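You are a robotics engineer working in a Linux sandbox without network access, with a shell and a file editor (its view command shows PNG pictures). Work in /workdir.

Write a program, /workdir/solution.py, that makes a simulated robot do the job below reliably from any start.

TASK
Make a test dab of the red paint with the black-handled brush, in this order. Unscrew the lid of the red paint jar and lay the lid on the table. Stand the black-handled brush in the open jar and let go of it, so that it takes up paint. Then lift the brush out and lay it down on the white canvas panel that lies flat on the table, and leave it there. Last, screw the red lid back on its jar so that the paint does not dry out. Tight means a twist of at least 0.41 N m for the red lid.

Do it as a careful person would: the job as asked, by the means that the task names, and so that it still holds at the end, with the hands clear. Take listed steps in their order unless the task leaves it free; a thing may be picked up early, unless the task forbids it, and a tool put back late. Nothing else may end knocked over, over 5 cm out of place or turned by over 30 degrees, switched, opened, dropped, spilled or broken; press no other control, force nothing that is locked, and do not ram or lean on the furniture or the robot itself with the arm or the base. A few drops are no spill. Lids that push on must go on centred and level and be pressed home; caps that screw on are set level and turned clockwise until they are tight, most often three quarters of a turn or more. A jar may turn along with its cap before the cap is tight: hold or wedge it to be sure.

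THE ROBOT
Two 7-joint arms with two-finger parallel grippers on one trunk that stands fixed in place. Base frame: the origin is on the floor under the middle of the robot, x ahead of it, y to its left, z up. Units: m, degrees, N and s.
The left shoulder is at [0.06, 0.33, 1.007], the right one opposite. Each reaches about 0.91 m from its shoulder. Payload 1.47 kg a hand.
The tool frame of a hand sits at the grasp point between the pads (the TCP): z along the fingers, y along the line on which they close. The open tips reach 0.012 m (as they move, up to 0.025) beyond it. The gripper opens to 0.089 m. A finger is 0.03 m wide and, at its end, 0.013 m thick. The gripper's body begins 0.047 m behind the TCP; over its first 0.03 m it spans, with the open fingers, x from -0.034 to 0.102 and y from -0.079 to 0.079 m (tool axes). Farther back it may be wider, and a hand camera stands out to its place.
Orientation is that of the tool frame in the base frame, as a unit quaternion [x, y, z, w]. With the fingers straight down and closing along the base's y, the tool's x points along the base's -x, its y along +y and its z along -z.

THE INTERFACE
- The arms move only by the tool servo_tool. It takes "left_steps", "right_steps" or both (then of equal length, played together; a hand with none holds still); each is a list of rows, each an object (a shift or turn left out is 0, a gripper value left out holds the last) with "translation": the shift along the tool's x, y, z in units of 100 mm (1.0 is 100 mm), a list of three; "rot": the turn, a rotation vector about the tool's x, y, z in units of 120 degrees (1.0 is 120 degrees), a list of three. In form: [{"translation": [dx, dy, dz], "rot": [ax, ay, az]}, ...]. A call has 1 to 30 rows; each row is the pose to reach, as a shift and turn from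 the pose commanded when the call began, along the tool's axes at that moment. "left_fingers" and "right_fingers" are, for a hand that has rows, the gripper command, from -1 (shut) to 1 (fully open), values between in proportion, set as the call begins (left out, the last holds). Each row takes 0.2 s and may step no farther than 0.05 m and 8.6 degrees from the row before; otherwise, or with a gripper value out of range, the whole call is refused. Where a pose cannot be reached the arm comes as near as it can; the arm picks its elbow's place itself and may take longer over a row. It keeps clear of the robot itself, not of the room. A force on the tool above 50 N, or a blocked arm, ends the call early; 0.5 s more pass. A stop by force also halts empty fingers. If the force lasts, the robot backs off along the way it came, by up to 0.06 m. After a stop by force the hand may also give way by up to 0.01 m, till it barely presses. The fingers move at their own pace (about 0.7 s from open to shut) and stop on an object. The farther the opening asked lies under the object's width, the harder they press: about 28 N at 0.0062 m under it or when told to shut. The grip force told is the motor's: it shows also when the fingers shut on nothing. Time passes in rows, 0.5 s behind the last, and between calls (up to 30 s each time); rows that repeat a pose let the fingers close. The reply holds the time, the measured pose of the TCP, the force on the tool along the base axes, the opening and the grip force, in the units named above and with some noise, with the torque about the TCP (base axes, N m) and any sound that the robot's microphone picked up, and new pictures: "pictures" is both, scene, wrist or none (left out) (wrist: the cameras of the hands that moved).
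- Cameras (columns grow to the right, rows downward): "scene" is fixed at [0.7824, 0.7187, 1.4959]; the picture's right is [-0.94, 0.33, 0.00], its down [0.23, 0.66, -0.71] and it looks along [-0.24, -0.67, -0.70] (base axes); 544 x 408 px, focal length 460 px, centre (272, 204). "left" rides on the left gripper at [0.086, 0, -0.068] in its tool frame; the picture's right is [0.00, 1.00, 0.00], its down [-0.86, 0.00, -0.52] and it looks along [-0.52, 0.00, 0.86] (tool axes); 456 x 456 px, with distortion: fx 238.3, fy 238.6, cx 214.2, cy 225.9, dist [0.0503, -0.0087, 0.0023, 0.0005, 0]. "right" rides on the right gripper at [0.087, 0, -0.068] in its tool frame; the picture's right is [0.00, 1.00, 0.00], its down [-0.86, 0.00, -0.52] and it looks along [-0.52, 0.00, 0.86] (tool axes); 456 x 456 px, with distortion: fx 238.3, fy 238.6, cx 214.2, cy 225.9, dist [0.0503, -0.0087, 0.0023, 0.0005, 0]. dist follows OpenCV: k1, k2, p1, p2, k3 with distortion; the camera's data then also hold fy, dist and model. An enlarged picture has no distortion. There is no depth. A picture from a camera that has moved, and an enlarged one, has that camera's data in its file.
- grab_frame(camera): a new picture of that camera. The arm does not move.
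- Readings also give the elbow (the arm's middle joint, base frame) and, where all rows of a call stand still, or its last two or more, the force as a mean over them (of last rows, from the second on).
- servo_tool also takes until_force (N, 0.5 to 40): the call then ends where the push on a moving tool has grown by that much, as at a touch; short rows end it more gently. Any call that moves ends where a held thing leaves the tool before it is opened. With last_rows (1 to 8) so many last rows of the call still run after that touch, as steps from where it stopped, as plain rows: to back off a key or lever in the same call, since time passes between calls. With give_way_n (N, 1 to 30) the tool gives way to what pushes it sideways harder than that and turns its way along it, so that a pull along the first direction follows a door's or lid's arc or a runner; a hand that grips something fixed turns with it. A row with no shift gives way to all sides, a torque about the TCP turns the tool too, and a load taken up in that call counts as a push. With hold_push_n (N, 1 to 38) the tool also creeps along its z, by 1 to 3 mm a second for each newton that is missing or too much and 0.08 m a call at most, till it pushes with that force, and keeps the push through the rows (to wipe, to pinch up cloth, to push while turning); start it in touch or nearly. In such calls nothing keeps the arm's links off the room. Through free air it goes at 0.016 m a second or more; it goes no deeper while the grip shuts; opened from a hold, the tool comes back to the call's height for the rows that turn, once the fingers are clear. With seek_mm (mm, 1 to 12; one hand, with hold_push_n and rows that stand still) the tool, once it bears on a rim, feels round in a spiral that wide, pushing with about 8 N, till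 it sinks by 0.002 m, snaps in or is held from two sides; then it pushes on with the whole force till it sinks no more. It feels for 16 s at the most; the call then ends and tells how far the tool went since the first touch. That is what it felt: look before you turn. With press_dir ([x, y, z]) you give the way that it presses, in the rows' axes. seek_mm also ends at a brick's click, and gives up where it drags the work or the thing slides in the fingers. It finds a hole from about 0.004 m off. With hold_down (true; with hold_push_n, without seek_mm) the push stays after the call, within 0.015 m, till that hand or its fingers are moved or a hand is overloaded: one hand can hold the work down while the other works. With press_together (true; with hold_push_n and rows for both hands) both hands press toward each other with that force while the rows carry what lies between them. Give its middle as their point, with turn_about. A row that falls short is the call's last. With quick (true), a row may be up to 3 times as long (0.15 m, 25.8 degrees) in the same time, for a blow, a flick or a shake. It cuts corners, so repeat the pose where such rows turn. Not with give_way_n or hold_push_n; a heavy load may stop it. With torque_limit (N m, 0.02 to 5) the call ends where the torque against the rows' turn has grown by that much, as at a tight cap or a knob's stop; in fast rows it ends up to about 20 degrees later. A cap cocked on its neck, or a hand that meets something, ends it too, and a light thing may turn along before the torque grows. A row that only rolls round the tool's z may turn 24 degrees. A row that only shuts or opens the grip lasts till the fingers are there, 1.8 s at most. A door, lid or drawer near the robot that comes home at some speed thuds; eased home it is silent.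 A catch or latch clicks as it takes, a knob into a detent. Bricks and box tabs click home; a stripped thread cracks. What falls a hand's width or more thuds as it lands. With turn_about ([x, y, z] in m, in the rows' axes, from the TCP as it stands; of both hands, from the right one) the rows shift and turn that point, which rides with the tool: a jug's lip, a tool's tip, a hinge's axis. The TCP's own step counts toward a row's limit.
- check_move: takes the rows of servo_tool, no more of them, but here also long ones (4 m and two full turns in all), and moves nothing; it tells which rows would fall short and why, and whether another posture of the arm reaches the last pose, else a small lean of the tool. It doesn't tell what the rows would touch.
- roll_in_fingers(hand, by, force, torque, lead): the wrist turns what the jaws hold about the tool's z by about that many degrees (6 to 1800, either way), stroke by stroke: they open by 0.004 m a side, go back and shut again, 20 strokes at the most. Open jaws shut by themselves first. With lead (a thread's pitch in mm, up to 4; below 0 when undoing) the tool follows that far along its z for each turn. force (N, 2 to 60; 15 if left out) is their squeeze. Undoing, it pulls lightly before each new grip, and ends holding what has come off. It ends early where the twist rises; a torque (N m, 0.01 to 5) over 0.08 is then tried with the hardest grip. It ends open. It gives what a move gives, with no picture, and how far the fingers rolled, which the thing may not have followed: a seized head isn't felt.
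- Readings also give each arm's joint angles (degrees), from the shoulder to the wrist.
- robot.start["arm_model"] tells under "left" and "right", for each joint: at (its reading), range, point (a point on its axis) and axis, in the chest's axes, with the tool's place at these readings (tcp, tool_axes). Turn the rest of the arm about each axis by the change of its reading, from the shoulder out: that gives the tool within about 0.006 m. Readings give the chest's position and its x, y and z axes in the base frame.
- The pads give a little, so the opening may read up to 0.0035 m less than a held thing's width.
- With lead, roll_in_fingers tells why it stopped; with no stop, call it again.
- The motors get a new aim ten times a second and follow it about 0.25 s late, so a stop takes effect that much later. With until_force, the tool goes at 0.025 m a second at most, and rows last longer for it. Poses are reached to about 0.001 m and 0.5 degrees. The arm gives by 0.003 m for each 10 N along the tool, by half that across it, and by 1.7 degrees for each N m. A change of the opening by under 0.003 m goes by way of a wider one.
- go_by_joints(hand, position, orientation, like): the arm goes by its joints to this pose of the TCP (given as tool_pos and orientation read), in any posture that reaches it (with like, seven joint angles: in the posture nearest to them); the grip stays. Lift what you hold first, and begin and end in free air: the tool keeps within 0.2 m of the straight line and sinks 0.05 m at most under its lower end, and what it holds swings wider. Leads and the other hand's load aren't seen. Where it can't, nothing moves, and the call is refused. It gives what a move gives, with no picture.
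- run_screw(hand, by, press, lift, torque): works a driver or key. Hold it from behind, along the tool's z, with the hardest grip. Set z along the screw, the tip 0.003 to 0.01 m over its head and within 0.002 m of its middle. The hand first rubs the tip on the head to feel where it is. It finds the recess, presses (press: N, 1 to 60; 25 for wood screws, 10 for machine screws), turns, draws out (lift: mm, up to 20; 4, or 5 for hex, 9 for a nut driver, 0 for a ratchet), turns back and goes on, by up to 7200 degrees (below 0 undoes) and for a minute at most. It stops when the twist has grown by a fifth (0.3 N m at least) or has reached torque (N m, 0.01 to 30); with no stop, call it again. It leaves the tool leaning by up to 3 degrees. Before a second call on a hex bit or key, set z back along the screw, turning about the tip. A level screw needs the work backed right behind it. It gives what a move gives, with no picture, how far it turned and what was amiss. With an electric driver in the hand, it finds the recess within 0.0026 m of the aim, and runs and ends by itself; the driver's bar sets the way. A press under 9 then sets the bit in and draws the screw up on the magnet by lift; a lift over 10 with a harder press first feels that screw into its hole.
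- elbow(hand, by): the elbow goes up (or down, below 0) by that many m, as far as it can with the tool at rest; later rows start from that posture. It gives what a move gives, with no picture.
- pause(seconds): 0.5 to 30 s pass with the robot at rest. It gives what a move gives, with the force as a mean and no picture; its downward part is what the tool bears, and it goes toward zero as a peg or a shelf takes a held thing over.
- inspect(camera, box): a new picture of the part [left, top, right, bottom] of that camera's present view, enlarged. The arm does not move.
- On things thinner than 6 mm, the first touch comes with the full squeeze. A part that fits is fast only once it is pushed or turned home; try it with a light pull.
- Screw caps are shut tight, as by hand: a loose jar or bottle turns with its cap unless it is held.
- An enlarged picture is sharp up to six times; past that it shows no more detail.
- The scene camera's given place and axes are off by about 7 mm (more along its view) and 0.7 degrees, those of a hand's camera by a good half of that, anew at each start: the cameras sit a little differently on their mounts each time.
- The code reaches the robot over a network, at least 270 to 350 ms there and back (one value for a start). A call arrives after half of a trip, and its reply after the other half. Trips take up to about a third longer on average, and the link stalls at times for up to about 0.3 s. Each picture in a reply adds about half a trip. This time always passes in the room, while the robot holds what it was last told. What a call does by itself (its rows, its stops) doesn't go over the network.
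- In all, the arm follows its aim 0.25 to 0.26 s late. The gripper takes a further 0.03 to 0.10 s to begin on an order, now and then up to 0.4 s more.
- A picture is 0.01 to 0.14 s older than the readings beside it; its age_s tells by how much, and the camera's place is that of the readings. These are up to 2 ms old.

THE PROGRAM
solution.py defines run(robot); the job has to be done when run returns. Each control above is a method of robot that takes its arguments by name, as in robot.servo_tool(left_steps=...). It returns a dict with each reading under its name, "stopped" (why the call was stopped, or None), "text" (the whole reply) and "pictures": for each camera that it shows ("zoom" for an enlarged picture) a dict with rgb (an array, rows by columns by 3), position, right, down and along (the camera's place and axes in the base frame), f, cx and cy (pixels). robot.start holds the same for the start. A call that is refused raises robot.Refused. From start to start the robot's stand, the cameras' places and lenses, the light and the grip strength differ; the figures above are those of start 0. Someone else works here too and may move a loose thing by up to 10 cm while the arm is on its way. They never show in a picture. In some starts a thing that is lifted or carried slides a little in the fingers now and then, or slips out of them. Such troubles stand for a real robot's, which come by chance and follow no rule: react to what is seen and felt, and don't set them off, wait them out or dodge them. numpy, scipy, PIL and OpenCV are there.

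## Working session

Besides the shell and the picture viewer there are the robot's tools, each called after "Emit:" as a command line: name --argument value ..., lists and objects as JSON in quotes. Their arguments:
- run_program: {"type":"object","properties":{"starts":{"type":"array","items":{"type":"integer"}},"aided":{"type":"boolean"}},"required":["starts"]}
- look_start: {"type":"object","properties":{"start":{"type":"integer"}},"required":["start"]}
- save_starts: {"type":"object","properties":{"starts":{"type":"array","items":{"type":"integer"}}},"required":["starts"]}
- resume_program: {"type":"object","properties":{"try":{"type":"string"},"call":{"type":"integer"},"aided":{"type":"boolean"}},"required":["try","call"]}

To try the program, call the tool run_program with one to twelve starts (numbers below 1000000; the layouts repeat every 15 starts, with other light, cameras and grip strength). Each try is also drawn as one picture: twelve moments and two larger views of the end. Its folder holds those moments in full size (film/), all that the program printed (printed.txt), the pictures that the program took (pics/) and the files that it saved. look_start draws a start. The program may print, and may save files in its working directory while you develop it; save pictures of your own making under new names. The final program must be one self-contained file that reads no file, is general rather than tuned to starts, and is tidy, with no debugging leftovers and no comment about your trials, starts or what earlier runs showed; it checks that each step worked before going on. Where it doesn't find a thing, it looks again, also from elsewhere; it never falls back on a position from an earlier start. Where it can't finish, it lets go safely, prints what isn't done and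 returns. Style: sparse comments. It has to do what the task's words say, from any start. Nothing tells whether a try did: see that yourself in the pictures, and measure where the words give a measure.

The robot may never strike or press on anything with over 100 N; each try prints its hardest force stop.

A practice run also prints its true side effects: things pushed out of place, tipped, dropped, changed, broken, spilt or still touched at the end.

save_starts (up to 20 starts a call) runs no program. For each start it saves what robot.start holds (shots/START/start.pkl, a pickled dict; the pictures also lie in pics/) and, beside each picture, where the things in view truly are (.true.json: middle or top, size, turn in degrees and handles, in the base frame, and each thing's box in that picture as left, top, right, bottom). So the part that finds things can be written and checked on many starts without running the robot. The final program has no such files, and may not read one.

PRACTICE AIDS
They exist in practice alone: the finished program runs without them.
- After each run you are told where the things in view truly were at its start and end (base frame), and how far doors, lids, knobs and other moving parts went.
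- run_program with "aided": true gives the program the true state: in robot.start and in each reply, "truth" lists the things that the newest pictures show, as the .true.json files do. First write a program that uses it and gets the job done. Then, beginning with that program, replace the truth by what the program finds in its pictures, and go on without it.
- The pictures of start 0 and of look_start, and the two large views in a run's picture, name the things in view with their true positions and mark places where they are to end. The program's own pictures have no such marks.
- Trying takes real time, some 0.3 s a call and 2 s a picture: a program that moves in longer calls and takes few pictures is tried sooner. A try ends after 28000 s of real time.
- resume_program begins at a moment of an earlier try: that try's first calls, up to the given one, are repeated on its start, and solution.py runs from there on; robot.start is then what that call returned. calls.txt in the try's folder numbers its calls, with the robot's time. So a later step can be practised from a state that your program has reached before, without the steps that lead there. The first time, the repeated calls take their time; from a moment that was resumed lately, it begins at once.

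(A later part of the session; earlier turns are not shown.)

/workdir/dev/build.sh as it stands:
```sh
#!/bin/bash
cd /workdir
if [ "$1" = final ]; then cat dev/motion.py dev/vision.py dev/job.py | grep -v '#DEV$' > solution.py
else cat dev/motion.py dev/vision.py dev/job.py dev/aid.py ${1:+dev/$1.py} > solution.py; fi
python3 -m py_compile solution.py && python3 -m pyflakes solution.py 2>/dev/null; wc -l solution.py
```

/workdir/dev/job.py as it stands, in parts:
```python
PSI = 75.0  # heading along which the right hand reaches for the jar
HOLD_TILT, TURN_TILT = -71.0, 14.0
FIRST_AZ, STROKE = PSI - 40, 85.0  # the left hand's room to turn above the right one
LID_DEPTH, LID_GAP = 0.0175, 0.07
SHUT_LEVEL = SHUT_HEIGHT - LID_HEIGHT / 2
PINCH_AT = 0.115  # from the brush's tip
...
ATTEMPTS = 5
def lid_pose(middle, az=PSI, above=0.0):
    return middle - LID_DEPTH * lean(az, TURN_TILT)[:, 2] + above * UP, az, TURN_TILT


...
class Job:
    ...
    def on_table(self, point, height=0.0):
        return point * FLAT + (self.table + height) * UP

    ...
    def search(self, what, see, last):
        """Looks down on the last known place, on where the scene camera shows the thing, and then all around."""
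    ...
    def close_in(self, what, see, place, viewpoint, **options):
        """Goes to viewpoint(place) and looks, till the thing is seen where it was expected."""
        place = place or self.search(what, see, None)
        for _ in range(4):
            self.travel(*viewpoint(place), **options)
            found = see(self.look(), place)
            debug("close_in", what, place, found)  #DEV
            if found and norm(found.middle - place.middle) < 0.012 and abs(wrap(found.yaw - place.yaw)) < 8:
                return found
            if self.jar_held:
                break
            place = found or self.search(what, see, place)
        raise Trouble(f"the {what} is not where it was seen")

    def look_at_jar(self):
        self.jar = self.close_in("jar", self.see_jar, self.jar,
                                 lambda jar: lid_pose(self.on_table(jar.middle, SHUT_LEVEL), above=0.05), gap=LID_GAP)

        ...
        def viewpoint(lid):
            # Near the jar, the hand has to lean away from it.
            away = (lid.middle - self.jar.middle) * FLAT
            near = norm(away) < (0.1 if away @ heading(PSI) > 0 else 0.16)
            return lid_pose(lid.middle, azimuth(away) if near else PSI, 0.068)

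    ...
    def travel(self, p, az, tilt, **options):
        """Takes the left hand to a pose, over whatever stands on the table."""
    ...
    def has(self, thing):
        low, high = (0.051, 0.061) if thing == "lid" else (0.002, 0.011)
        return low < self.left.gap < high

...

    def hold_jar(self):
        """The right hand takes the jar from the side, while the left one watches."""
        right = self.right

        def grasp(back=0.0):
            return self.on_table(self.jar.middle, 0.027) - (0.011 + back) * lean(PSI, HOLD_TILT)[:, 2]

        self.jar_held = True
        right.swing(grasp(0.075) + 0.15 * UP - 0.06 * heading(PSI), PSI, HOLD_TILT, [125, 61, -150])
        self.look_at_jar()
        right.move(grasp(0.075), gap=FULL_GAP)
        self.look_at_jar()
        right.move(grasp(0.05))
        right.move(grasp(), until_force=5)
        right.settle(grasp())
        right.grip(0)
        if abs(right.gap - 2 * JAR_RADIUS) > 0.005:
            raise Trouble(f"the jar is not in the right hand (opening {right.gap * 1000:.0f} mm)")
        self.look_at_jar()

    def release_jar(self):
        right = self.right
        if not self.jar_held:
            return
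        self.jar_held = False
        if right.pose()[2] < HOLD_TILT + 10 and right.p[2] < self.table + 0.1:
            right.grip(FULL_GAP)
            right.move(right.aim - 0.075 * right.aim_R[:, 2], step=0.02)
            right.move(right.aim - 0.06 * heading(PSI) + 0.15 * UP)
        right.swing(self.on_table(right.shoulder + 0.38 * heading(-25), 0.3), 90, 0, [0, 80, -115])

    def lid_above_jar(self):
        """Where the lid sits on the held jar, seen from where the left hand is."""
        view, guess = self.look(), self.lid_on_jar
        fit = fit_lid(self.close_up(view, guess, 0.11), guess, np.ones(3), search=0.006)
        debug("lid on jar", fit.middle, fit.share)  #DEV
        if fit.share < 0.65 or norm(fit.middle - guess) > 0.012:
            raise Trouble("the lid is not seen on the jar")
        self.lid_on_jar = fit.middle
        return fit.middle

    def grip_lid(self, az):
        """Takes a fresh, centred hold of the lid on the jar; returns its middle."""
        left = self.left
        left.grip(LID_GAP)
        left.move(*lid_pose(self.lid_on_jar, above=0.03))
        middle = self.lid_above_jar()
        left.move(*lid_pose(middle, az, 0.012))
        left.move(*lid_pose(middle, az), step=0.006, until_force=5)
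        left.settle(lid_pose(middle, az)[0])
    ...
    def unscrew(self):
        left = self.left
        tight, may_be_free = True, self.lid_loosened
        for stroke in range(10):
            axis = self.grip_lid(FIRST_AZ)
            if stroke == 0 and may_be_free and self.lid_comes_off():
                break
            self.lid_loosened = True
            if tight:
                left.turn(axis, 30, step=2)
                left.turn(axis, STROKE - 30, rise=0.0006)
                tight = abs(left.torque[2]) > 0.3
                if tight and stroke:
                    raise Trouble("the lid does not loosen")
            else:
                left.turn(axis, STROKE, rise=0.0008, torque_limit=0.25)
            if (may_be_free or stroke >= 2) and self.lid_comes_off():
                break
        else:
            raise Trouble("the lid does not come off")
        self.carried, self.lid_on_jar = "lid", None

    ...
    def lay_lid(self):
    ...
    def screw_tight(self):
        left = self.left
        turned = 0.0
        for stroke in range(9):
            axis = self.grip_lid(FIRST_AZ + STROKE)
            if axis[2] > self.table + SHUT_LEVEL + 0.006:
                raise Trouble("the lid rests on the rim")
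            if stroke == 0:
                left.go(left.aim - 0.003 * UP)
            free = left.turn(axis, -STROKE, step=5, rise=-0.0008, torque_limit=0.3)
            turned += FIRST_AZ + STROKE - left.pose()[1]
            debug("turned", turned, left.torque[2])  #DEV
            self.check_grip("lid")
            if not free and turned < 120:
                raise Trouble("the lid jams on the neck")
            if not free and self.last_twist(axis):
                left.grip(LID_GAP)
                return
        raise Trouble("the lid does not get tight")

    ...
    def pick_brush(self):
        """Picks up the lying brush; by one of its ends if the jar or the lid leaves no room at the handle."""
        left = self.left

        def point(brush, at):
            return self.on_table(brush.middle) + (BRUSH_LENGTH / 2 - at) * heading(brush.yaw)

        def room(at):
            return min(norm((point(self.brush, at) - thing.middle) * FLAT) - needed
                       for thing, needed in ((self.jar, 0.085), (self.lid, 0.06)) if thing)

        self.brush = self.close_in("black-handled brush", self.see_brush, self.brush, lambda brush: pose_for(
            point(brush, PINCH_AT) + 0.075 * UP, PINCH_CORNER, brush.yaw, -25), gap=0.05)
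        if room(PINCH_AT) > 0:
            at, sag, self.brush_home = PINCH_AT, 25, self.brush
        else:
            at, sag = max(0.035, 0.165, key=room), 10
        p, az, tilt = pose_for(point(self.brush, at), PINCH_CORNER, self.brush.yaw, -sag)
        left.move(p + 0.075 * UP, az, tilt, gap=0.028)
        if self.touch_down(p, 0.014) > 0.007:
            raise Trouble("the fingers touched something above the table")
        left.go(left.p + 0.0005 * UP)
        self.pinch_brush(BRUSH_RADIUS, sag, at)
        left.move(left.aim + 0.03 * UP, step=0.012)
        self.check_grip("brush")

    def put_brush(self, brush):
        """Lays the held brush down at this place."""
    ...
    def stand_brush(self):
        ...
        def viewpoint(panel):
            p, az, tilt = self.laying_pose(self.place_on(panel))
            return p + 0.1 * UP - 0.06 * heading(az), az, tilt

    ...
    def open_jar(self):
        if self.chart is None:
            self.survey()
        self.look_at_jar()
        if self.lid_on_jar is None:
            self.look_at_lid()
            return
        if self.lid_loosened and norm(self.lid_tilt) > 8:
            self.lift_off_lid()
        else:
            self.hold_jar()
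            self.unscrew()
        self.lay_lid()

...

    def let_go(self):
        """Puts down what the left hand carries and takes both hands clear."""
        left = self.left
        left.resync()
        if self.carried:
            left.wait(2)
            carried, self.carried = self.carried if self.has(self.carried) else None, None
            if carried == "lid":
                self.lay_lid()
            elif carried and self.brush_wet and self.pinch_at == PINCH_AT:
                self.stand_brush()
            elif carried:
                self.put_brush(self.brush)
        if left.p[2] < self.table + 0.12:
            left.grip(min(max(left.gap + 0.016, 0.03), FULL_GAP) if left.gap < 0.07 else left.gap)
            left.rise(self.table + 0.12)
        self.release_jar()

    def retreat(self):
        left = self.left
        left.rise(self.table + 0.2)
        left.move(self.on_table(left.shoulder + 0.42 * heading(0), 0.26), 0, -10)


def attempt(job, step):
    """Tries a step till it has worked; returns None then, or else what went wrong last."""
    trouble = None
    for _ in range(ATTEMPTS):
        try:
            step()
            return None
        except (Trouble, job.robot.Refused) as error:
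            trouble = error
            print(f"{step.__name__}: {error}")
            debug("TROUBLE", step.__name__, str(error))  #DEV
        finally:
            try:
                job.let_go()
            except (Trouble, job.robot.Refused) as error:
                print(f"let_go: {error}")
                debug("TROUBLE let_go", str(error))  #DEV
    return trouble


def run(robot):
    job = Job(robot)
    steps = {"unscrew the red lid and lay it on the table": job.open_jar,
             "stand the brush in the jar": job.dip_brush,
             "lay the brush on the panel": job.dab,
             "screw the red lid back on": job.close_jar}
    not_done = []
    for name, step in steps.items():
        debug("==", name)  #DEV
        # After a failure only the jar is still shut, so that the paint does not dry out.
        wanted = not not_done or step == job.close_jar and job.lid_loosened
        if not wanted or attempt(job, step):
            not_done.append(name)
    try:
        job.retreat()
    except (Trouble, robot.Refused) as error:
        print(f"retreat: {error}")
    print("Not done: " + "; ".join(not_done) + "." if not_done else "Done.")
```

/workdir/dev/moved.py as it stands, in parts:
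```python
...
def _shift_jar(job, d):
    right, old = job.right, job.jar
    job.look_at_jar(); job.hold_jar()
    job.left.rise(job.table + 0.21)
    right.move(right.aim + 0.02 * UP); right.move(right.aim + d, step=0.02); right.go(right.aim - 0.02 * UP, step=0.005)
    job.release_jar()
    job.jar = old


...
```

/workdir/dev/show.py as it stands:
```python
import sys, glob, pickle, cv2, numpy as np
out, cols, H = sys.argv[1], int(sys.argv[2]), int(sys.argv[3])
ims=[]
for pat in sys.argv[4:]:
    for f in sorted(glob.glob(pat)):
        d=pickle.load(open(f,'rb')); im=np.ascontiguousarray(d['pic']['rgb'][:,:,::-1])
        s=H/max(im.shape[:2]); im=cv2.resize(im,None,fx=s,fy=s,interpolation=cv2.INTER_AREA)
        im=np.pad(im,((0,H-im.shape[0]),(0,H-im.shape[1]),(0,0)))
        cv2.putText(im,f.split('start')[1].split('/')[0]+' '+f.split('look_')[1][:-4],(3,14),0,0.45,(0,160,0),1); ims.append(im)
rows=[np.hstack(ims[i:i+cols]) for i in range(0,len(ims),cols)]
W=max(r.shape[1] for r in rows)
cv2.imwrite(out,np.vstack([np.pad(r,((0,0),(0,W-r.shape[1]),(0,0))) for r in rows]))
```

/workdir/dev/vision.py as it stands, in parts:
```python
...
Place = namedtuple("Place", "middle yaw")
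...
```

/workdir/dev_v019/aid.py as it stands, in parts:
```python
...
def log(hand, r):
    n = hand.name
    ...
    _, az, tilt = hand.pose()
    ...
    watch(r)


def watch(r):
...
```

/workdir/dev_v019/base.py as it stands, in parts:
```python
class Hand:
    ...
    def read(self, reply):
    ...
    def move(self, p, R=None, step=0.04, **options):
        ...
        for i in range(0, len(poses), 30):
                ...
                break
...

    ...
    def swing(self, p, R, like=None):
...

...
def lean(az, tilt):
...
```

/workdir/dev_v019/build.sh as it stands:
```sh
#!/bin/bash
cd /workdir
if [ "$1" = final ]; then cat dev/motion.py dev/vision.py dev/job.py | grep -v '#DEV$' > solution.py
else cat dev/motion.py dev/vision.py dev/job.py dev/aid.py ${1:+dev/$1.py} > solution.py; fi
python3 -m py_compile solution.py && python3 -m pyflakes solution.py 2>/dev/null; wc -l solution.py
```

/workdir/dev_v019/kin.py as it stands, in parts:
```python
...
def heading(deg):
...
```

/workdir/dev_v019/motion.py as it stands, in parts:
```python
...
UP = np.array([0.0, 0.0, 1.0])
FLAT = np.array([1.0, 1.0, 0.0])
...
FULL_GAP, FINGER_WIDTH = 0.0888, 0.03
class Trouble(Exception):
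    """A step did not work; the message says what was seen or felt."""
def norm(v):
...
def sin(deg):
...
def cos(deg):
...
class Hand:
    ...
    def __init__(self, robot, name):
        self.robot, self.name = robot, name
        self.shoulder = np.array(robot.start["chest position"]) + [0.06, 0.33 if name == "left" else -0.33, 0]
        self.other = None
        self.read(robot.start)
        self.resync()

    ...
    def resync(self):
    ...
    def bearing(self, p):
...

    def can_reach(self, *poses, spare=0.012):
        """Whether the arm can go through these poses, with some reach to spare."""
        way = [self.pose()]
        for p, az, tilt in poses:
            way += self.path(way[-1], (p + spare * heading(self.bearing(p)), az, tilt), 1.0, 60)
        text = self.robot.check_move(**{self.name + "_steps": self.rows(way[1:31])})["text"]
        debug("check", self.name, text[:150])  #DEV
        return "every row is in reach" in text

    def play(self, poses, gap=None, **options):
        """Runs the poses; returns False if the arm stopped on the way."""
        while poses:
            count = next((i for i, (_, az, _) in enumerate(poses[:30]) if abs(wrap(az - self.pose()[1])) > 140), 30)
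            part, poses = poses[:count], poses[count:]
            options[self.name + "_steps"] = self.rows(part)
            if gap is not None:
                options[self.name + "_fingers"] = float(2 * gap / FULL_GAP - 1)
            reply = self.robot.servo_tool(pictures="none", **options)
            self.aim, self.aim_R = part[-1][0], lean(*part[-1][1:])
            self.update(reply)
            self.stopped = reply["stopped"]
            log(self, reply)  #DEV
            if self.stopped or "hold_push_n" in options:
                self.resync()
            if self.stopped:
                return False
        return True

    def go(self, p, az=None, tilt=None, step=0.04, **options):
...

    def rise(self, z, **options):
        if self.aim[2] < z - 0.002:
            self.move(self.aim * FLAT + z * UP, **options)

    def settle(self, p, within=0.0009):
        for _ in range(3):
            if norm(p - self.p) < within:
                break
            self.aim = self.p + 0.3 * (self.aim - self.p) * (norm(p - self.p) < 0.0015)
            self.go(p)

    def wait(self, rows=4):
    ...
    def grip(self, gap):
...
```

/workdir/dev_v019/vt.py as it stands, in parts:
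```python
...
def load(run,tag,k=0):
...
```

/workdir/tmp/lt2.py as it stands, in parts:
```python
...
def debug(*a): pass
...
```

Emit:
run_program --starts '[6000,6004,6006,6107,6010,6013,6015,6026,6020,6036,6034,6045]' --aided true

```text
start 6000: the program ran to its end; ended at 232 s after 173 calls; force stops 0; side effects: red jar tipped; red jar was pushed out of place; red jar is still touched; picture: runs/022_start6000/film.png
truly, at the start (base frame, m): jar of red paint middle [0.65, 0.15, 0.781], turned -90.0 degrees; paint brush middle [0.65, 0.3, 0.753], turned -90.0 degrees; small canvas panel middle [0.68, -0.16, 0.752], turned -90.0 degrees; red lid middle [0.65, 0.15, 0.809], turned -90.0 degrees
truly, at the end (base frame, m): jar of red paint middle [0.404, -0.49, 1.027], turned 67.0 degrees; paint brush middle [0.65, 0.3, 0.753], turned -90.0 degrees; small canvas panel middle [0.68, -0.16, 0.752], turned -90.0 degrees; red lid middle [0.404, -0.466, 1.012], turned 67.0 degrees
truly, parts that move: black turntable turns from 0 (shut) to 360 (open) degrees: -0 at the start, -0 to -0 on the way, -0 at the end
open_jar: the left hand did not arrive (out of reach)
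open_jar: the left hand did not arrive (out of reach)
open_jar: the left hand did not arrive (out of reach)
let_go: the left hand did not arrive (out of reach)
open_jar: the jar is not where it was seen
open_jar: the jar is nowhere to be seen
Not done: unscrew the red lid and lay it on the table; stand the brush in the jar; lay the brush on the panel; screw the red lid back on.

start 6004: the program ran to its end; ended at 478 s after 302 calls; force stops 0; side effects: none; picture: runs/022_start6004/film.png
truly, at the start (base frame, m): jar of red paint middle [0.65, 0.05, 0.781], turned -90.0 degrees; paint brush middle [0.65, 0.2, 0.753], turned -90.0 degrees; small canvas panel middle [0.68, -0.26, 0.752], turned -90.0 degrees; red lid middle [0.65, 0.05, 0.809], turned -90.0 degrees
truly, at the end (base frame, m): jar of red paint middle [0.56, 0.044, 0.781], turned -80.0 degrees; paint brush middle [0.674, -0.259, 0.757], turned -38.0 degrees; small canvas panel middle [0.68, -0.261, 0.752], turned -90.0 degrees; red lid middle [0.56, 0.044, 0.809], turned -60.0 degrees
truly, parts that move: black turntable turns from 0 (shut) to 360 (open) degrees: -0 at the start, -0 to -0 on the way, -0 at the end
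open_jar: the left hand did not arrive (stopped in row 3 (left hand): the force on the tool changed by as much as was asked (hand on the other arm); the commanded pose now lies on the row's line, as far along as the tool got)
Done.

start 6006: the program ran to its end; ended at 417 s after 255 calls; force stops 0; side effects: none; picture: runs/022_start6006/film.png
truly, at the start (base frame, m): jar of red paint middle [0.65, 0.15, 0.781], turned -90.0 degrees; paint brush middle [0.65, 0.3, 0.753], turned -90.0 degrees; small canvas panel middle [0.68, -0.16, 0.752], turned -90.0 degrees; red lid middle [0.65, 0.15, 0.809], turned -90.0 degrees
truly, at the end (base frame, m): jar of red paint middle [0.653, 0.056, 0.781], turned -80.0 degrees; paint brush middle [0.677, -0.163, 0.757], turned -39.0 degrees; small canvas panel middle [0.68, -0.161, 0.752], turned -90.0 degrees; red lid middle [0.653, 0.056, 0.809], turned -59.0 degrees
truly, parts that move: black turntable turns from 0 (shut) to 360 (open) degrees: -0 at the start, -0 to -0 on the way, -0 at the end
Done.

start 6107: the program ran to its end; ended at 276 s after 202 calls; force stops 0; side effects: none; picture: runs/022_start6107/film.png
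truly, at the start (base frame, m): jar of red paint middle [0.65, 0.1, 0.781], turned -90.0 degrees; paint brush middle [0.65, 0.25, 0.753], turned -90.0 degrees; small canvas panel middle [0.68, -0.21, 0.752], turned -90.0 degrees; red lid middle [0.65, 0.1, 0.809], turned -90.0 degrees
truly, at the end (base frame, m): jar of red paint middle [0.712, 0.037, 0.781], turned -89.0 degrees; paint brush middle [0.65, 0.25, 0.753], turned -90.0 degrees; small canvas panel middle [0.68, -0.21, 0.752], turned -90.0 degrees; red lid middle [0.712, 0.037, 0.809], turned -89.0 degrees; rinse glass middle [0.935, 0.076, 0.779], turned -105.0 degrees; black turntable middle [0.986, 0.268, 0.813], turned to -0.0 degrees (shut 0.0, open 360.0)
truly, parts that move: black turntable turns from 0 (shut) to 360 (open) degrees: -0 at the start, -0 to -0 on the way, -0 at the end
open_jar: the left hand did not arrive (out of reach)
open_jar: the left hand did not arrive (out of reach)
open_jar: the left hand did not arrive (out of reach)
open_jar: the left hand did not arrive (out of reach)
open_jar: the left hand did not arrive (out of reach)
retreat: the left hand did not arrive (out of reach)
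Not done: unscrew the red lid and lay it on the table; stand the brush in the jar; lay the brush on the panel; screw the red lid back on.

start 6010: the program ran to its end; ended at 432 s after 256 calls; force stops 0; side effects: none; picture: runs/022_start6010/film.png
truly, at the start (base frame, m): jar of red paint middle [0.65, 0.05, 0.781], turned -90.0 degrees; paint brush middle [0.65, 0.2, 0.753], turned -90.0 degrees; small canvas panel middle [0.68, -0.26, 0.752], turned -90.0 degrees; red lid middle [0.65, 0.05, 0.809], turned -90.0 degrees
truly, at the end (base frame, m): jar of red paint middle [0.651, 0.047, 0.781], turned -80.0 degrees; paint brush middle [0.676, -0.258, 0.757], turned -38.0 degrees; small canvas panel middle [0.68, -0.261, 0.752], turned -90.0 degrees; red lid middle [0.651, 0.047, 0.809], turned -57.0 degrees
truly, parts that move: black turntable turns from 0 (shut) to 360 (open) degrees: -0 at the start, -0 to -0 on the way, -0 at the end
dip_brush: the left hand did not arrive (out of reach)
Done.

start 6013: the program ran to its end; ended at 398 s after 249 calls; force stops 0; side effects: none; picture: runs/022_start6013/film.png
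truly, at the start (base frame, m): jar of red paint middle [0.65, 0.1, 0.781], turned -90.0 degrees; paint brush middle [0.65, 0.25, 0.753], turned -90.0 degrees; small canvas panel middle [0.68, -0.21, 0.752], turned -90.0 degrees; red lid middle [0.65, 0.1, 0.809], turned -90.0 degrees
truly, at the end (base frame, m): jar of red paint middle [0.651, 0.095, 0.781], turned -80.0 degrees; paint brush middle [0.68, -0.212, 0.757], turned -39.0 degrees; small canvas panel middle [0.68, -0.21, 0.752], turned -90.0 degrees; red lid middle [0.651, 0.095, 0.809], turned -56.0 degrees
truly, parts that move: black turntable turns from 0 (shut) to 360 (open) degrees: -0 at the start, -0 to -0 on the way, -0 at the end
Done.

start 6015: the program ran to its end; ended at 527 s after 303 calls; force stops 0; side effects: none; picture: runs/022_start6015/film.png
truly, at the start (base frame, m): jar of red paint middle [0.65, 0.15, 0.781], turned -90.0 degrees; paint brush middle [0.65, 0.3, 0.753], turned -90.0 degrees; small canvas panel middle [0.68, -0.16, 0.752], turned -90.0 degrees; red lid middle [0.65, 0.15, 0.809], turned -90.0 degrees
truly, at the end (base frame, m): jar of red paint middle [0.656, 0.14, 0.781], turned -81.0 degrees; paint brush middle [0.682, -0.161, 0.757], turned -39.0 degrees; small canvas panel middle [0.68, -0.161, 0.752], turned -90.0 degrees; red lid middle [0.656, 0.14, 0.809], turned -57.0 degrees
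truly, parts that move: black turntable turns from 0 (shut) to 360 (open) degrees: -0 at the start, -0 to -0 on the way, -0 at the end
dip_brush: the brush is not in the fingers (opening 0 mm)
dip_brush: the brush is not in the fingers (opening 0 mm)
dip_brush: the brush has slid in the fingers
Done.

start 6026: the program ran to its end; ended at 506 s after 288 calls; force stops 0; side effects: none; picture: runs/022_start6026/film.png
truly, at the start (base frame, m): jar of red paint middle [0.65, 0.1, 0.781], turned -90.0 degrees; paint brush middle [0.65, 0.25, 0.753], turned -90.0 degrees; small canvas panel middle [0.68, -0.21, 0.752], turned -90.0 degrees; red lid middle [0.65, 0.1, 0.809], turned -90.0 degrees
truly, at the end (base frame, m): jar of red paint middle [0.65, 0.096, 0.781], turned -80.0 degrees; paint brush middle [0.679, -0.211, 0.757], turned -39.0 degrees; small canvas panel middle [0.681, -0.21, 0.752], turned -90.0 degrees; red lid middle [0.65, 0.096, 0.809], turned -160.0 degrees
truly, parts that move: black turntable turns from 0 (shut) to 360 (open) degrees: -0 at the start, -0 to -0 on the way, -0 at the end
Done.

start 6020: the program ran to its end; ended at 451 s after 278 calls; force stops 0; side effects: none; picture: runs/022_start6020/film.png
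truly, at the start (base frame, m): jar of red paint middle [0.65, 0.1, 0.781], turned -90.0 degrees; paint brush middle [0.65, 0.25, 0.753], turned -90.0 degrees; small canvas panel middle [0.68, -0.21, 0.752], turned -90.0 degrees; red lid middle [0.65, 0.1, 0.809], turned -90.0 degrees
truly, at the end (base frame, m): jar of red paint middle [0.65, 0.097, 0.781], turned -80.0 degrees; paint brush middle [0.681, -0.209, 0.757], turned -39.0 degrees; small canvas panel middle [0.681, -0.21, 0.752], turned -90.0 degrees; red lid middle [0.65, 0.097, 0.809], turned -92.0 degrees
truly, parts that move: black turntable turns from 0 (shut) to 360 (open) degrees: -0 at the start, -0 to -0 on the way, -0 at the end
Done.

start 6036: the program ran to its end; ended at 406 s after 247 calls; force stops 0; side effects: panel was pushed out of place; picture: runs/022_start6036/film.png
truly, at the start (base frame, m): jar of red paint middle [0.65, 0.15, 0.781], turned -90.0 degrees; paint brush middle [0.65, 0.3, 0.753], turned -90.0 degrees; small canvas panel middle [0.68, -0.16, 0.752], turned -90.0 degrees; red lid middle [0.65, 0.15, 0.809], turned -90.0 degrees
truly, at the end (base frame, m): jar of red paint middle [0.651, 0.147, 0.781], turned -80.0 degrees; paint brush middle [0.683, -0.249, 0.757], turned -39.0 degrees; small canvas panel middle [0.682, -0.248, 0.752], turned -90.0 degrees; red lid middle [0.651, 0.147, 0.809], turned -58.0 degrees
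truly, parts that move: black turntable turns from 0 (shut) to 360 (open) degrees: -0 at the start, -0 to -0 on the way, -0 at the end
Done.

start 6034: the program ran to its end; ended at 426 s after 238 calls; force stops 0; side effects: panel was pushed out of place; picture: runs/022_start6034/film.png
truly, at the start (base frame, m): jar of red paint middle [0.65, 0.05, 0.781], turned -90.0 degrees; paint brush middle [0.65, 0.2, 0.753], turned -90.0 degrees; small canvas panel middle [0.68, -0.26, 0.752], turned -90.0 degrees; red lid middle [0.65, 0.05, 0.809], turned -90.0 degrees
truly, at the end (base frame, m): jar of red paint middle [0.651, 0.046, 0.781], turned -80.0 degrees; paint brush middle [0.527, -0.227, 0.757], turned -36.0 degrees; small canvas panel middle [0.524, -0.227, 0.752], turned -88.0 degrees; red lid middle [0.651, 0.046, 0.809], turned -58.0 degrees
truly, parts that move: black turntable turns from 0 (shut) to 360 (open) degrees: -0 at the start, -0 to -0 on the way, -0 at the end
Done.

start 6045: the program ran to its end; ended at 448 s after 287 calls; force stops 0; side effects: none; picture: runs/022_start6045/film.png
truly, at the start (base frame, m): jar of red paint middle [0.65, 0.15, 0.781], turned -90.0 degrees; paint brush middle [0.65, 0.3, 0.753], turned -90.0 degrees; small canvas panel middle [0.68, -0.16, 0.752], turned -90.0 degrees; red lid middle [0.65, 0.15, 0.809], turned -90.0 degrees
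truly, at the end (base frame, m): jar of red paint middle [0.606, 0.096, 0.781], turned -84.0 degrees; paint brush middle [0.679, -0.161, 0.757], turned -38.0 degrees; small canvas panel middle [0.68, -0.16, 0.752], turned -90.0 degrees; red lid middle [0.606, 0.096, 0.809], turned -57.0 degrees
truly, parts that move: black turntable turns from 0 (shut) to 360 (open) degrees: -0 at the start, -0 to -0 on the way, -0 at the end
open_jar: the left hand did not arrive (stopped in row 3 (left hand): the force on the tool changed by as much as was asked (hand on the other arm); the commanded pose now lies on the row's line, as far along as the tool got)
Done.
```

```bash
cd /workdir && f() { sed -E 's/ Tz=[-0-9.]+//; s/ g=[0-9.]+//' | cut -c1-${1:-150}; }; for s in 6045 6004; do echo == $s; grep -B22 -A1 "TROUBLE open_jar" runs/022_start$s/log.txt | grep -v "^  <" | f | tail -17; done; grep -lE "other arm" runs/01[789]*/log.txt runs/02*/log.txt
```

```text
== 6045
      T jar of red paint [0.651, 0.143, 0.781] -77.0 0
      T red lid [0.651, 0.143, 0.81] -6.0 0
[82.3] l [0.6493, 0.1469, 0.8291] az=120,14 gap=0.0575 F=[-3.3, 1.7, 3.9] q=[0, 32, 17, 102, 2, 38, 132]  
      T jar of red paint [0.652, 0.143, 0.781] -77.0 0
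      T red lid [0.652, 0.143, 0.81] 79.0 0
[84.3] l [0.6504, 0.1485, 0.8282] az=120,14 gap=0.0702 F=[1.0, 1.4, -1.3] q=[0, 32, 16, 101, 2, 38, 132]  
      T jar of red paint [0.649, 0.145, 0.781] -76.0 0
      T red lid [0.649, 0.145, 0.81] 79.0 0
[86.7] l [0.6528, 0.1469, 0.8572] az=75,14 gap=0.0706 F=[0.5, -0.1, 0.0] q=[-6, 38, 25, 87, -2, 58, 90]  
      T jar of red paint [0.651, 0.144, 0.781] -77.0 0
      T red lid [0.651, 0.144, 0.81] 79.0 0
  lid on jar [0.6517, 0.143, 0.8111] 1.0
[90.1] l [0.6553, 0.1452, 0.8391] az=35,14 gap=0.0706 F=[-0.1, -0.7, 0.2] q=[-6, 49, 31, 71, -13, 73, 57]  
[91.8] l [0.6562, 0.1446, 0.832] az=35,14 gap=0.0706 F=[0.1, 0.5, -0.1] q=[-6, 50, 31, 72, -13, 72, 57] row 3 (left hand): the force on the tool chang
      T red lid [0.651, 0.144, 0.811] 79.0 0
  TROUBLE open_jar the left hand did not arrive (stopped in row 3 (left hand): the force on the tool changed by as much as was asked (hand on the othe
[92.9] l [0.6561, 0.1445, 0.832] az=35,14 gap=0.0706 F=[0.1, -0.1, 1.3] q=[-6, 50, 30, 72, -13, 72, 57]  
== 6004
[110.1] l [0.5601, 0.05, 0.8264] az=65,14 gap=0.0574 F=[-2.3, -3.5, 2.4] q=[9, 31, 18, 102, 6, 49, 85]  
      T jar of red paint [0.558, 0.046, 0.781] -76.0 0
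      T red lid [0.558, 0.046, 0.809] -61.0 0
[112.6] l [0.5568, 0.0499, 0.8269] az=120,14 gap=0.0574 F=[-1.6, -2.7, 0.0] q=[22, 23, 6, 116, 11, 30, 139]  
      T jar of red paint [0.559, 0.046, 0.781] -77.0 0
      T red lid [0.559, 0.046, 0.81] -5.0 0
[113.8] l [0.5575, 0.0511, 0.8269] az=120,14 gap=0.0704 F=[-0.7, -1.1, -0.3] q=[23, 23, 5, 116, 10, 30, 140]  
      T jar of red paint [0.559, 0.044, 0.781] -77.0 0
      T red lid [0.559, 0.044, 0.81] -5.0 0
[116.5] l [0.5602, 0.0513, 0.8554] az=75,14 gap=0.0704 F=[0.5, 0.5, 0.4] q=[10, 26, 17, 104, 8, 48, 95]  
      T jar of red paint [0.559, 0.045, 0.781] -77.0 0
      T red lid [0.559, 0.045, 0.81] -5.0 0
  lid on jar [0.559, 0.0445, 0.8097] 1.0
[120.0] l [0.5608, 0.0459, 0.8394] az=35,14 gap=0.0704 F=[-0.1, 0.1, 0.6] q=[8, 35, 22, 92, 0, 61, 62]  
[121.7] l [0.5607, 0.0457, 0.8315] az=35,14 gap=0.0704 F=[-0.5, -0.7, 0.3] q=[8, 36, 21, 93, 0, 60, 62] row 3 (left hand): the force on the tool chang
  TROUBLE open_jar the left hand did not arrive (stopped in row 3 (left hand): the force on the tool changed by as much as was asked (hand on the othe
[122.7] l [0.5608, 0.0457, 0.8313] az=35,14 gap=0.0704 F=[-0.3, 1.1, 0.7] q=[8, 36, 21, 93, 0, 60, 62]  
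runs/022_start6004/log.txt
runs/022_start6045/log.txt
```

```bash
cd /workdir && cat > tmp/creep.py <<'E'
import glob,pickle,re,numpy as np
h=np.array([np.cos(np.radians(75)),np.sin(np.radians(75)),0]); s=np.cross([0,0,1],h)
rows=[]
for run in sorted(glob.glob('runs/01[89]_*'))+['runs/022_start6045','runs/022_start6004']:
    L=open(run+'/log.txt').read().split('\n'); out=[]
    for i,l in enumerate(L):
        if l.strip().startswith('lid on jar'):
            n=next(re.search(r'<(\d+)',x).group(1) for x in L[i::-1] if x.startswith('  <'))
            d=pickle.load(open(glob.glob(f'{run}/look_{n}_*')[0],'rb')); m=np.array([float(x) for x in re.findall(r'-?\d+\.\d+',l)[:3]])
            v=(m-d['hands']['right'][0])*1000; out.append((v@h,v@s))
    if '022' in run: print(run,np.round(out).tolist())
    elif len(out)==8: rows.append(out)
rows=np.array(rows); np.set_printoptions(precision=1,suppress=True)
print(len(rows)); print('along',rows[...,0].min(0),rows[...,0].mean(0),rows[...,0].max(0),sep='\n'); print('side',rows[...,1].min(0),rows[...,1].max(0),sep='\n')
E
python3 tmp/creep.py
cat > dev/e13.py <<'E'


def run(robot):
    global TURN_TILT
    job = Job(robot)
    left, right = job.left, job.right
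    left.swing(left.p, left.bearing(left.p), -20, [0, 60, 0])
    jar = np.array([0.56, 0.12, 0.85])
    left.move(jar + 0.2 * UP + 0.08 * heading(PSI), PSI, 14)
    grasp = jar + 0.027 * UP - 0.011 * lean(PSI, HOLD_TILT)[:, 2]
    right.swing(grasp - 0.05 * heading(PSI), PSI, HOLD_TILT, [125, 61, -150])
    right.move(grasp, gap=0.054)
    for TURN_TILT, gap, above, azs in ((14, 0.07, 0, (35, 45, 55, 75, 100, 110, 120)), (14, 0.057, 0, (35, 120)), (14, 0.07, 0.02, (35, 75, 120)),
                                (18, 0.07, 0, (35, 75, 120))):
        out = []
        for az in azs:
            p, az, tilt = lid_pose(jar + SHUT_LEVEL * UP, az, above)
            left.move(p + 0.008 * heading(PSI), az, tilt, gap=gap)
            left.go(p - 0.035 * heading(PSI), step=0.002, until_force=1.5)
            out.append((az, round(((p - left.p) + (right.p - grasp)) @ heading(PSI) * 1000, 1)))
            left.move(p + 0.012 * heading(PSI))
        print(TURN_TILT, gap, above, [(a, float(b)) for a, b in out])
E
dev/build.sh e13
```

```text
runs/022_start6045 [[10.0, -1.0], [5.0, -1.0], [5.0, -1.0], [10.0, -1.0], [10.0, -1.0], [11.0, -1.0], [11.0, -1.0], [11.0, -2.0], [11.0, -1.0]]
runs/022_start6004 [[10.0, -0.0], [6.0, -0.0], [11.0, -1.0], [11.0, -0.0], [11.0, -0.0], [11.0, -1.0], [11.0, -0.0], [11.0, -0.0], [11.0, -0.0]]
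24
along
[ 8.9  6.2  5.5  5.5 10.   9.9  9.2 10. ]
[10.8  7.8  7.5  7.3 11.1 11.1 11.  11.1]
[12.  10.8 10.5 10.4 12.9 12.1 12.5 12.3]
side
[-0.9 -1.2 -1.1 -1.2 -1.1 -1.2 -1.1 -1.2]
[0.7 0.5 0.7 0.4 0.3 0.4 0.3 0.3]
1228 solution.py
```

Emit:
run_program --starts '[3]' --aided true

```text
start 3: the program ran to its end; ended at 123 s after 49 calls; force stops 0; side effects: none; picture: runs/023_start3/film.png
truly, at the start (base frame, m): jar of red paint middle [0.65, 0.15, 0.781], turned -90.0 degrees; paint brush middle [0.65, 0.3, 0.753], turned -90.0 degrees; small canvas panel middle [0.68, -0.16, 0.752], turned -90.0 degrees; red lid middle [0.65, 0.15, 0.809], turned -90.0 degrees
truly, at the end (base frame, m): jar of red paint middle [0.65, 0.15, 0.781], turned -90.0 degrees; paint brush middle [0.65, 0.3, 0.753], turned -90.0 degrees; small canvas panel middle [0.68, -0.16, 0.752], turned -90.0 degrees; red lid middle [0.65, 0.15, 0.809], turned -90.0 degrees; rinse glass middle [0.935, 0.126, 0.779], turned -105.0 degrees
14 0.07 0 [(35, 6.0), (45, 11.2), (55, 18.2), (75, 33.5), (100, 14.4), (110, 8.6), (120, 3.8)]
14 0.057 0 [(35, 10.3), (120, 8.7)]
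14 0.07 0.02 [(35, 27.1), (75, 33.2), (120, 24.2)]
18 0.07 0 [(35, 6.2), (75, 33.5), (120, 4.2)]
```

```bash
cd /workdir && f() { sed -E 's/ q=\[[^]]*\]//; s/ Tz=[-0-9.]+//; s/ g=[0-9.]+//; s/ F=\[[^]]*\]//' | cut -c1-${1:-120}; }; grep -A75 "practice shift" runs/022_start6015/log.txt | grep -v "^  <" | f | tail -62 | head -44; python3 dev/show.py tmp/m.png 4 340 'runs/022_start6015/look_*pick_brush*' 'runs/022_start6015/look_*look_at_tip*'
```

```text
[200.8] l [0.6521, 0.3249, 0.8671] az=-90,-25 gap=0.0498  
[204.5] l [0.5319, 0.3088, 0.9582] az=-3,-35 gap=0.0498  
  search black-handled brush ([0.6508, 0.3016, 0.7535], -90) None
[208.5] l [0.531, 0.1608, 0.9596] az=-20,-35 gap=0.0498  
  brush? [0.5876, 0.2366, 0.7535] 0.1754 True 0.9037 0.1347 -0.152
  search black-handled brush ([0.6426, 0.118, 1.007], -90) ([0.5876, 0.2366, 0.7535], -65)
[212.2] l [0.5788, 0.2597, 0.868] az=-65,-25 gap=0.0498  
[213.3] l [0.5778, 0.2588, 0.8519] az=-65,-25 gap=0.0498  
  brush? [0.5914, 0.2324, 0.7535] 0.1854 True 0.8085 0.1727 -0.2153
  close_in black-handled brush ([0.5876, 0.2366, 0.7535], -65) ([0.5914, 0.2324, 0.7535], -65)
[216.1] l [0.564, 0.2929, 0.8513] az=-65,-10 gap=0.0281  
[218.1] l [0.563, 0.2928, 0.7896] az=-65,-10 gap=0.0281  
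[220.4] l [0.5636, 0.2929, 0.7774] az=-65,-10 gap=0.0281 row 7 (left hand): the force on the tool changed by as much as 
  touch [0.0009, -0.0, 0.0002]
[221.5] l [0.5632, 0.2917, 0.7782] az=-65,-10 gap=0.0281  
[222.8] l [0.5643, 0.2918, 0.7799] az=-65,-10 gap=0.0  
      T jar of red paint [0.65, 0.144, 0.781] -77.0 0
      T paint brush [0.589, 0.237, 0.753] -66.0 2
  TROUBLE dip_brush the brush is not in the fingers (opening 0 mm)
[224.4] l [0.5634, 0.2924, 0.7778] az=-65,-10 gap=0.0302  
      T paint brush [0.591, 0.237, 0.753] -66.0 45
[226.3] l [0.5631, 0.2924, 0.8682] az=-65,-10 gap=0.0302  
[227.6] l [0.5804, 0.2549, 0.8666] az=-65,-25 gap=0.0496  
[228.7] l [0.58, 0.2547, 0.8517] az=-65,-25 gap=0.0496  
  brush? [0.5939, 0.2337, 0.7535] 0.186 True 0.8226 0.17 -0.202
  close_in black-handled brush ([0.5914, 0.2324, 0.7535], -65) ([0.5939, 0.2337, 0.7535], -65)
[231.6] l [0.5643, 0.2956, 0.8505] az=-65,-10 gap=0.0282  
[233.6] l [0.5648, 0.2965, 0.7889] az=-65,-10 gap=0.0282  
[235.9] l [0.565, 0.2956, 0.7774] az=-65,-10 gap=0.0282 row 7 (left hand): the force on the tool changed by as much as w
  touch [-0.0009, 0.001, 0.0002]
[237.1] l [0.565, 0.2954, 0.7784] az=-65,-10 gap=0.0282  
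[238.5] l [0.5651, 0.2956, 0.7791] az=-65,-10 gap=0.0001  
      T jar of red paint [0.651, 0.143, 0.781] -77.0 0
      T paint brush [0.593, 0.239, 0.753] -66.0 90
  TROUBLE dip_brush the brush is not in the fingers (opening 0 mm)
[240.2] l [0.5649, 0.2952, 0.7783] az=-65,-10 gap=0.0298  
      T jar of red paint [0.654, 0.142, 0.781] -79.0 0
      T paint brush [0.602, 0.243, 0.753] -66.0 90
[242.1] l [0.5651, 0.2959, 0.8703] az=-65,-10 gap=0.0298  
[244.1] l [0.5843, 0.2562, 0.87] az=-65,-25 gap=0.0498  
[245.2] l [0.583, 0.2563, 0.8538] az=-65,-25 gap=0.0498  
  brush? [0.6047, 0.2372, 0.7535] 0.1888 True 0.8542 0.1975 -0.2022
  close_in black-handled brush ([0.5939, 0.2337, 0.7535], -65) ([0.6047, 0.2372, 0.7535], -66)
[247.4] l [0.5942, 0.2598, 0.8548] az=-66,-25 gap=0.0282  
```

View /workdir/tmp/m.png

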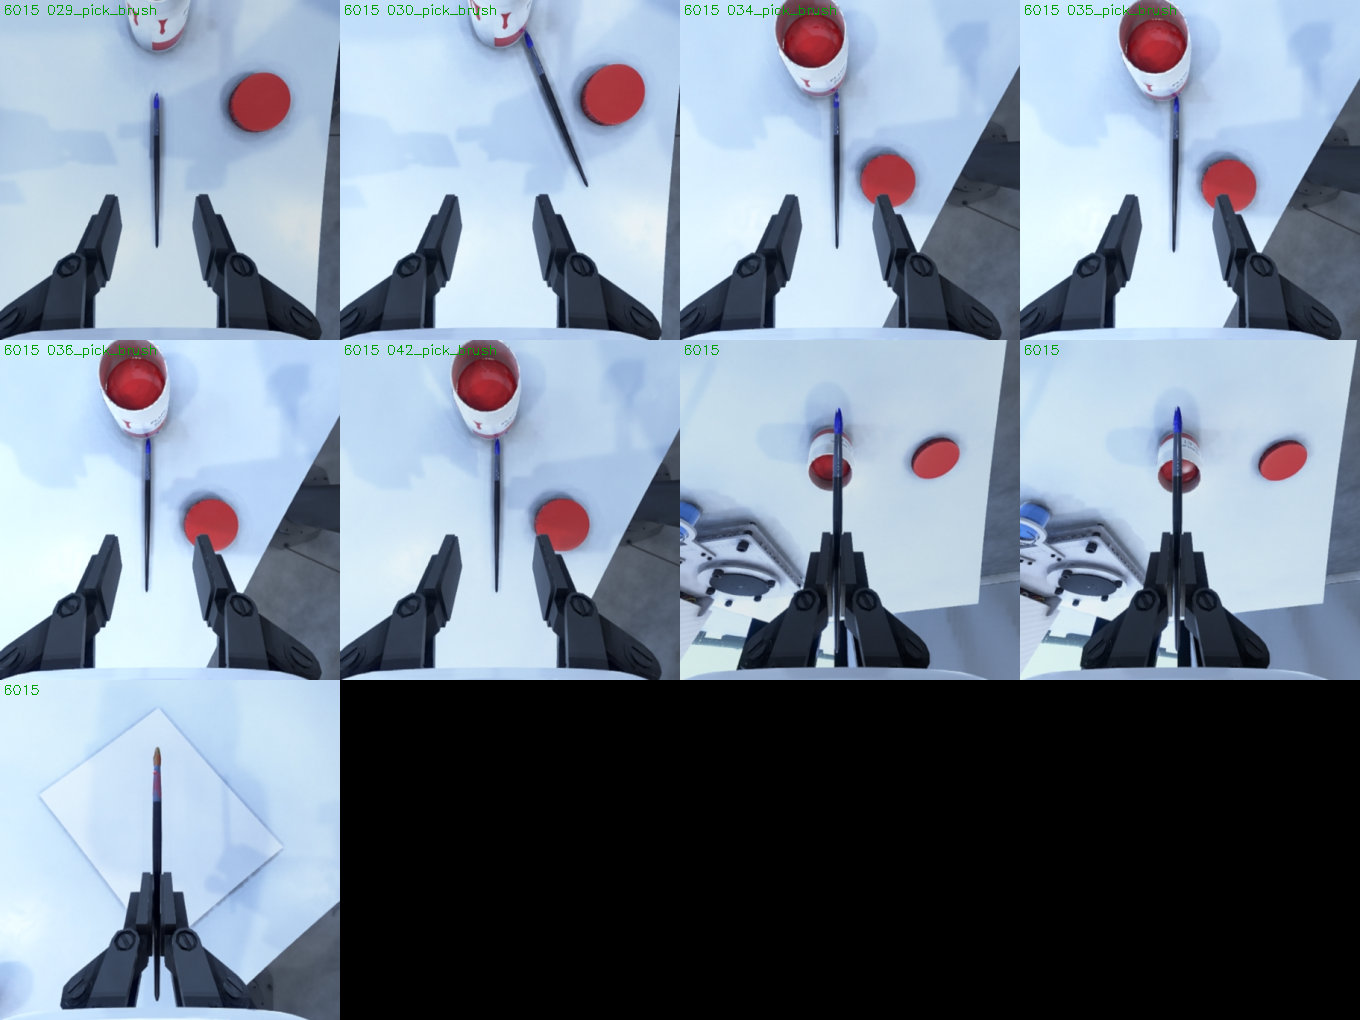

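```bash
cd /workdir && python3 - <<'E'
p='dev/job.py'; s=open(p).read()
def rep(a,b,n=1):
    global s
    assert s.count(a)==n,(a,s.count(a))
    s=s.replace(a,b)
rep("FIRST_AZ, STROKE = PSI - 40, 85.0","FIRST_AZ, STROKE = PSI - 37.5, 75.0")
rep("LID_DEPTH, LID_GAP = 0.0175, 0.07\n","LID_DEPTH, LID_GAP = 0.0175, 0.068\nJAR_REACH = 0.65  # from the left shoulder\n")
rep("(0.011 + back)","(0.013 + back)")
rep("(may_be_free or stroke >= 2)","(may_be_free or stroke >= 3)")
rep("for stroke in range(9):","for stroke in range(10):")
rep("max(0.035, 0.165, key=room)","max(0.04, 0.15, key=room)")
rep("(0.002, 0.011)","(0.0008, 0.011)")
rep('''        for _ in range(4):
            self.travel(*viewpoint(place), **options)
''','''        for _ in range(4):
            if what == "jar" and not self.jar_held:
                place = self.fetch_jar(place)
            self.travel(*viewpoint(place), **options)
''')
rep('''    def hold_jar(self):
        """The right hand takes the jar from the side, while the left one watches."""''','''    def hold_jar(self, watch):
        """The right hand takes the jar from the side; watch looks at the jar on the way."""''')
rep('''[125, 61, -150])
        self.look_at_jar()
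        right.move(grasp(0.075), gap=FULL_GAP)
        self.look_at_jar()
''','''[125, 61, -150])
        watch()
        right.move(grasp(0.075), gap=FULL_GAP)
        watch()
''')
rep('''mm)")
        self.look_at_jar()
''','''mm)")
        watch()
''')
rep("self.hold_jar()","self.hold_jar(self.look_at_jar)",2)
old=s[s.index("    def release_jar"):s.index("    def lid_above_jar")]
rep(old,'''    def release_jar(self):
        right = self.right
        if not self.jar_held:
            return
        right.resync()
        right.grip(FULL_GAP)
        if right.p[2] < self.table + 0.1:
            right.move(right.aim - 0.075 * right.aim_R[:, 2], step=0.02)
            right.move(right.aim - 0.06 * heading(PSI) + 0.15 * UP)
        self.jar_held = False
        right.swing(self.on_table(right.shoulder + 0.38 * heading(-25), 0.3), 90, 0, [0, 80, -115])

    def fetch_jar(self, jar):
        """Has the right hand slide the jar nearer if it stands beyond the left hand's reach; returns its place."""
        left, right = self.left, self.right
        if norm((jar.middle - left.shoulder) * FLAT) < JAR_REACH + 0.02:
            return jar
        self.jar = self.search("jar", self.see_jar, jar)
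        goal = self.on_table(left.shoulder + JAR_REACH * heading(left.bearing(self.jar.middle)))
        self.retreat()
        self.hold_jar(lambda: None)
        right.move(right.aim + 0.003 * UP)
        right.move(right.aim + goal - self.jar.middle, step=0.01, until_force=6)
        right.move(right.aim - 0.003 * UP)
        self.jar = Place(goal, jar.yaw)
        self.release_jar()
        return self.jar

''')
old=s[s.index("    def let_go"):s.index("    def retreat")]
rep(old,'''    # Letting go

    def put_away(self):
        """Puts what the left hand still carries in a good place."""
        self.left.resync()
        if not self.carried:
            return
        self.left.wait(2)
        if not self.has(self.carried):
            self.carried = None
        elif self.carried == "lid":
            self.lay_lid()
        elif self.brush_wet and self.pinch_at == PINCH_AT:
            self.stand_brush()
        else:
            self.put_brush(self.brush)

    def clear_left(self):
        left = self.left
        left.resync()
        if self.carried and self.has(self.carried):
            left.go(self.on_table(left.aim), step=0.005, until_force=2)
        if self.carried or left.p[2] < self.table + 0.12:
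            left.grip(min(max(left.gap + 0.011, 0.03), FULL_GAP) if left.gap < 0.06 else left.gap)
        self.carried = None
        left.rise(self.table + 0.12)

    def let_go(self):
        """Leaves both hands empty and clear; a part that fails does not hold up the others."""
        for part in (self.put_away, self.clear_left, self.release_jar):
            succeeds(self, part)

''')
old=s[s.index("def attempt"):]
rep(old,'''def succeeds(job, action):
    try:
        action()
        return True
    except (Trouble, job.robot.Refused) as error:
        print(f"{action.__name__}: {error}")
        debug("TROUBLE", action.__name__, str(error))  #DEV
        return False


def attempt(job, step):
    """Tries a step till it has worked, and tells whether it has."""
    for _ in range(ATTEMPTS):
        try:
            if succeeds(job, step):
                return True
        finally:
            job.let_go()
    return False


def run(robot):
    job = Job(robot)
    steps = {"unscrew the red lid and lay it on the table": job.open_jar,
             "stand the brush in the jar": job.dip_brush,
             "lay the brush on the panel": job.dab,
             "screw the red lid back on": job.close_jar}
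    not_done = []
    for name, step in steps.items():
        debug("==", name)  #DEV
        # After a failure, all that is still tried is to shut the jar, so that the paint does not dry out.
        wanted = not not_done or step == job.close_jar and job.lid_loosened
        if not (wanted and attempt(job, step)):
            not_done.append(name)
    succeeds(job, job.retreat)
    print("Not done: " + "; ".join(not_done) + "." if not_done else "Done.")
''')
open(p,'w').write(s)

p='dev/motion.py'; s=open(p).read()
old=s[s.index("    def can_reach"):s.index("    def play")]
rep(old,"")
old=s[s.index("    def rise"):s.index("    def settle")]
rep(old,'''    def rise(self, z):
        """Goes up to this height, and back a little if the arm is at full stretch."""
        if self.aim[2] > z - 0.002:
            return
        if not self.go(self.aim * FLAT + z * UP):
            raise Trouble(f"the {self.name} hand did not arrive ({self.stopped})")
        if self.p[2] < z - 0.004:
            self.move(self.p * FLAT + z * UP - 0.06 * heading(self.bearing(self.p)))

''')
rep("        self.other = None\n","        self.other = self.stopped = None\n")
open(p,'w').write(s)
p='dev/moved.py'; s=open(p).read()
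s=s.replace("job.hold_jar()","job.hold_jar(job.look_at_jar)").replace("    job.left.rise(job.table + 0.21)\n","    job.retreat()\n")
open(p,'w').write(s)
E
dev/build.sh moved
```

```text
1299 solution.py
```

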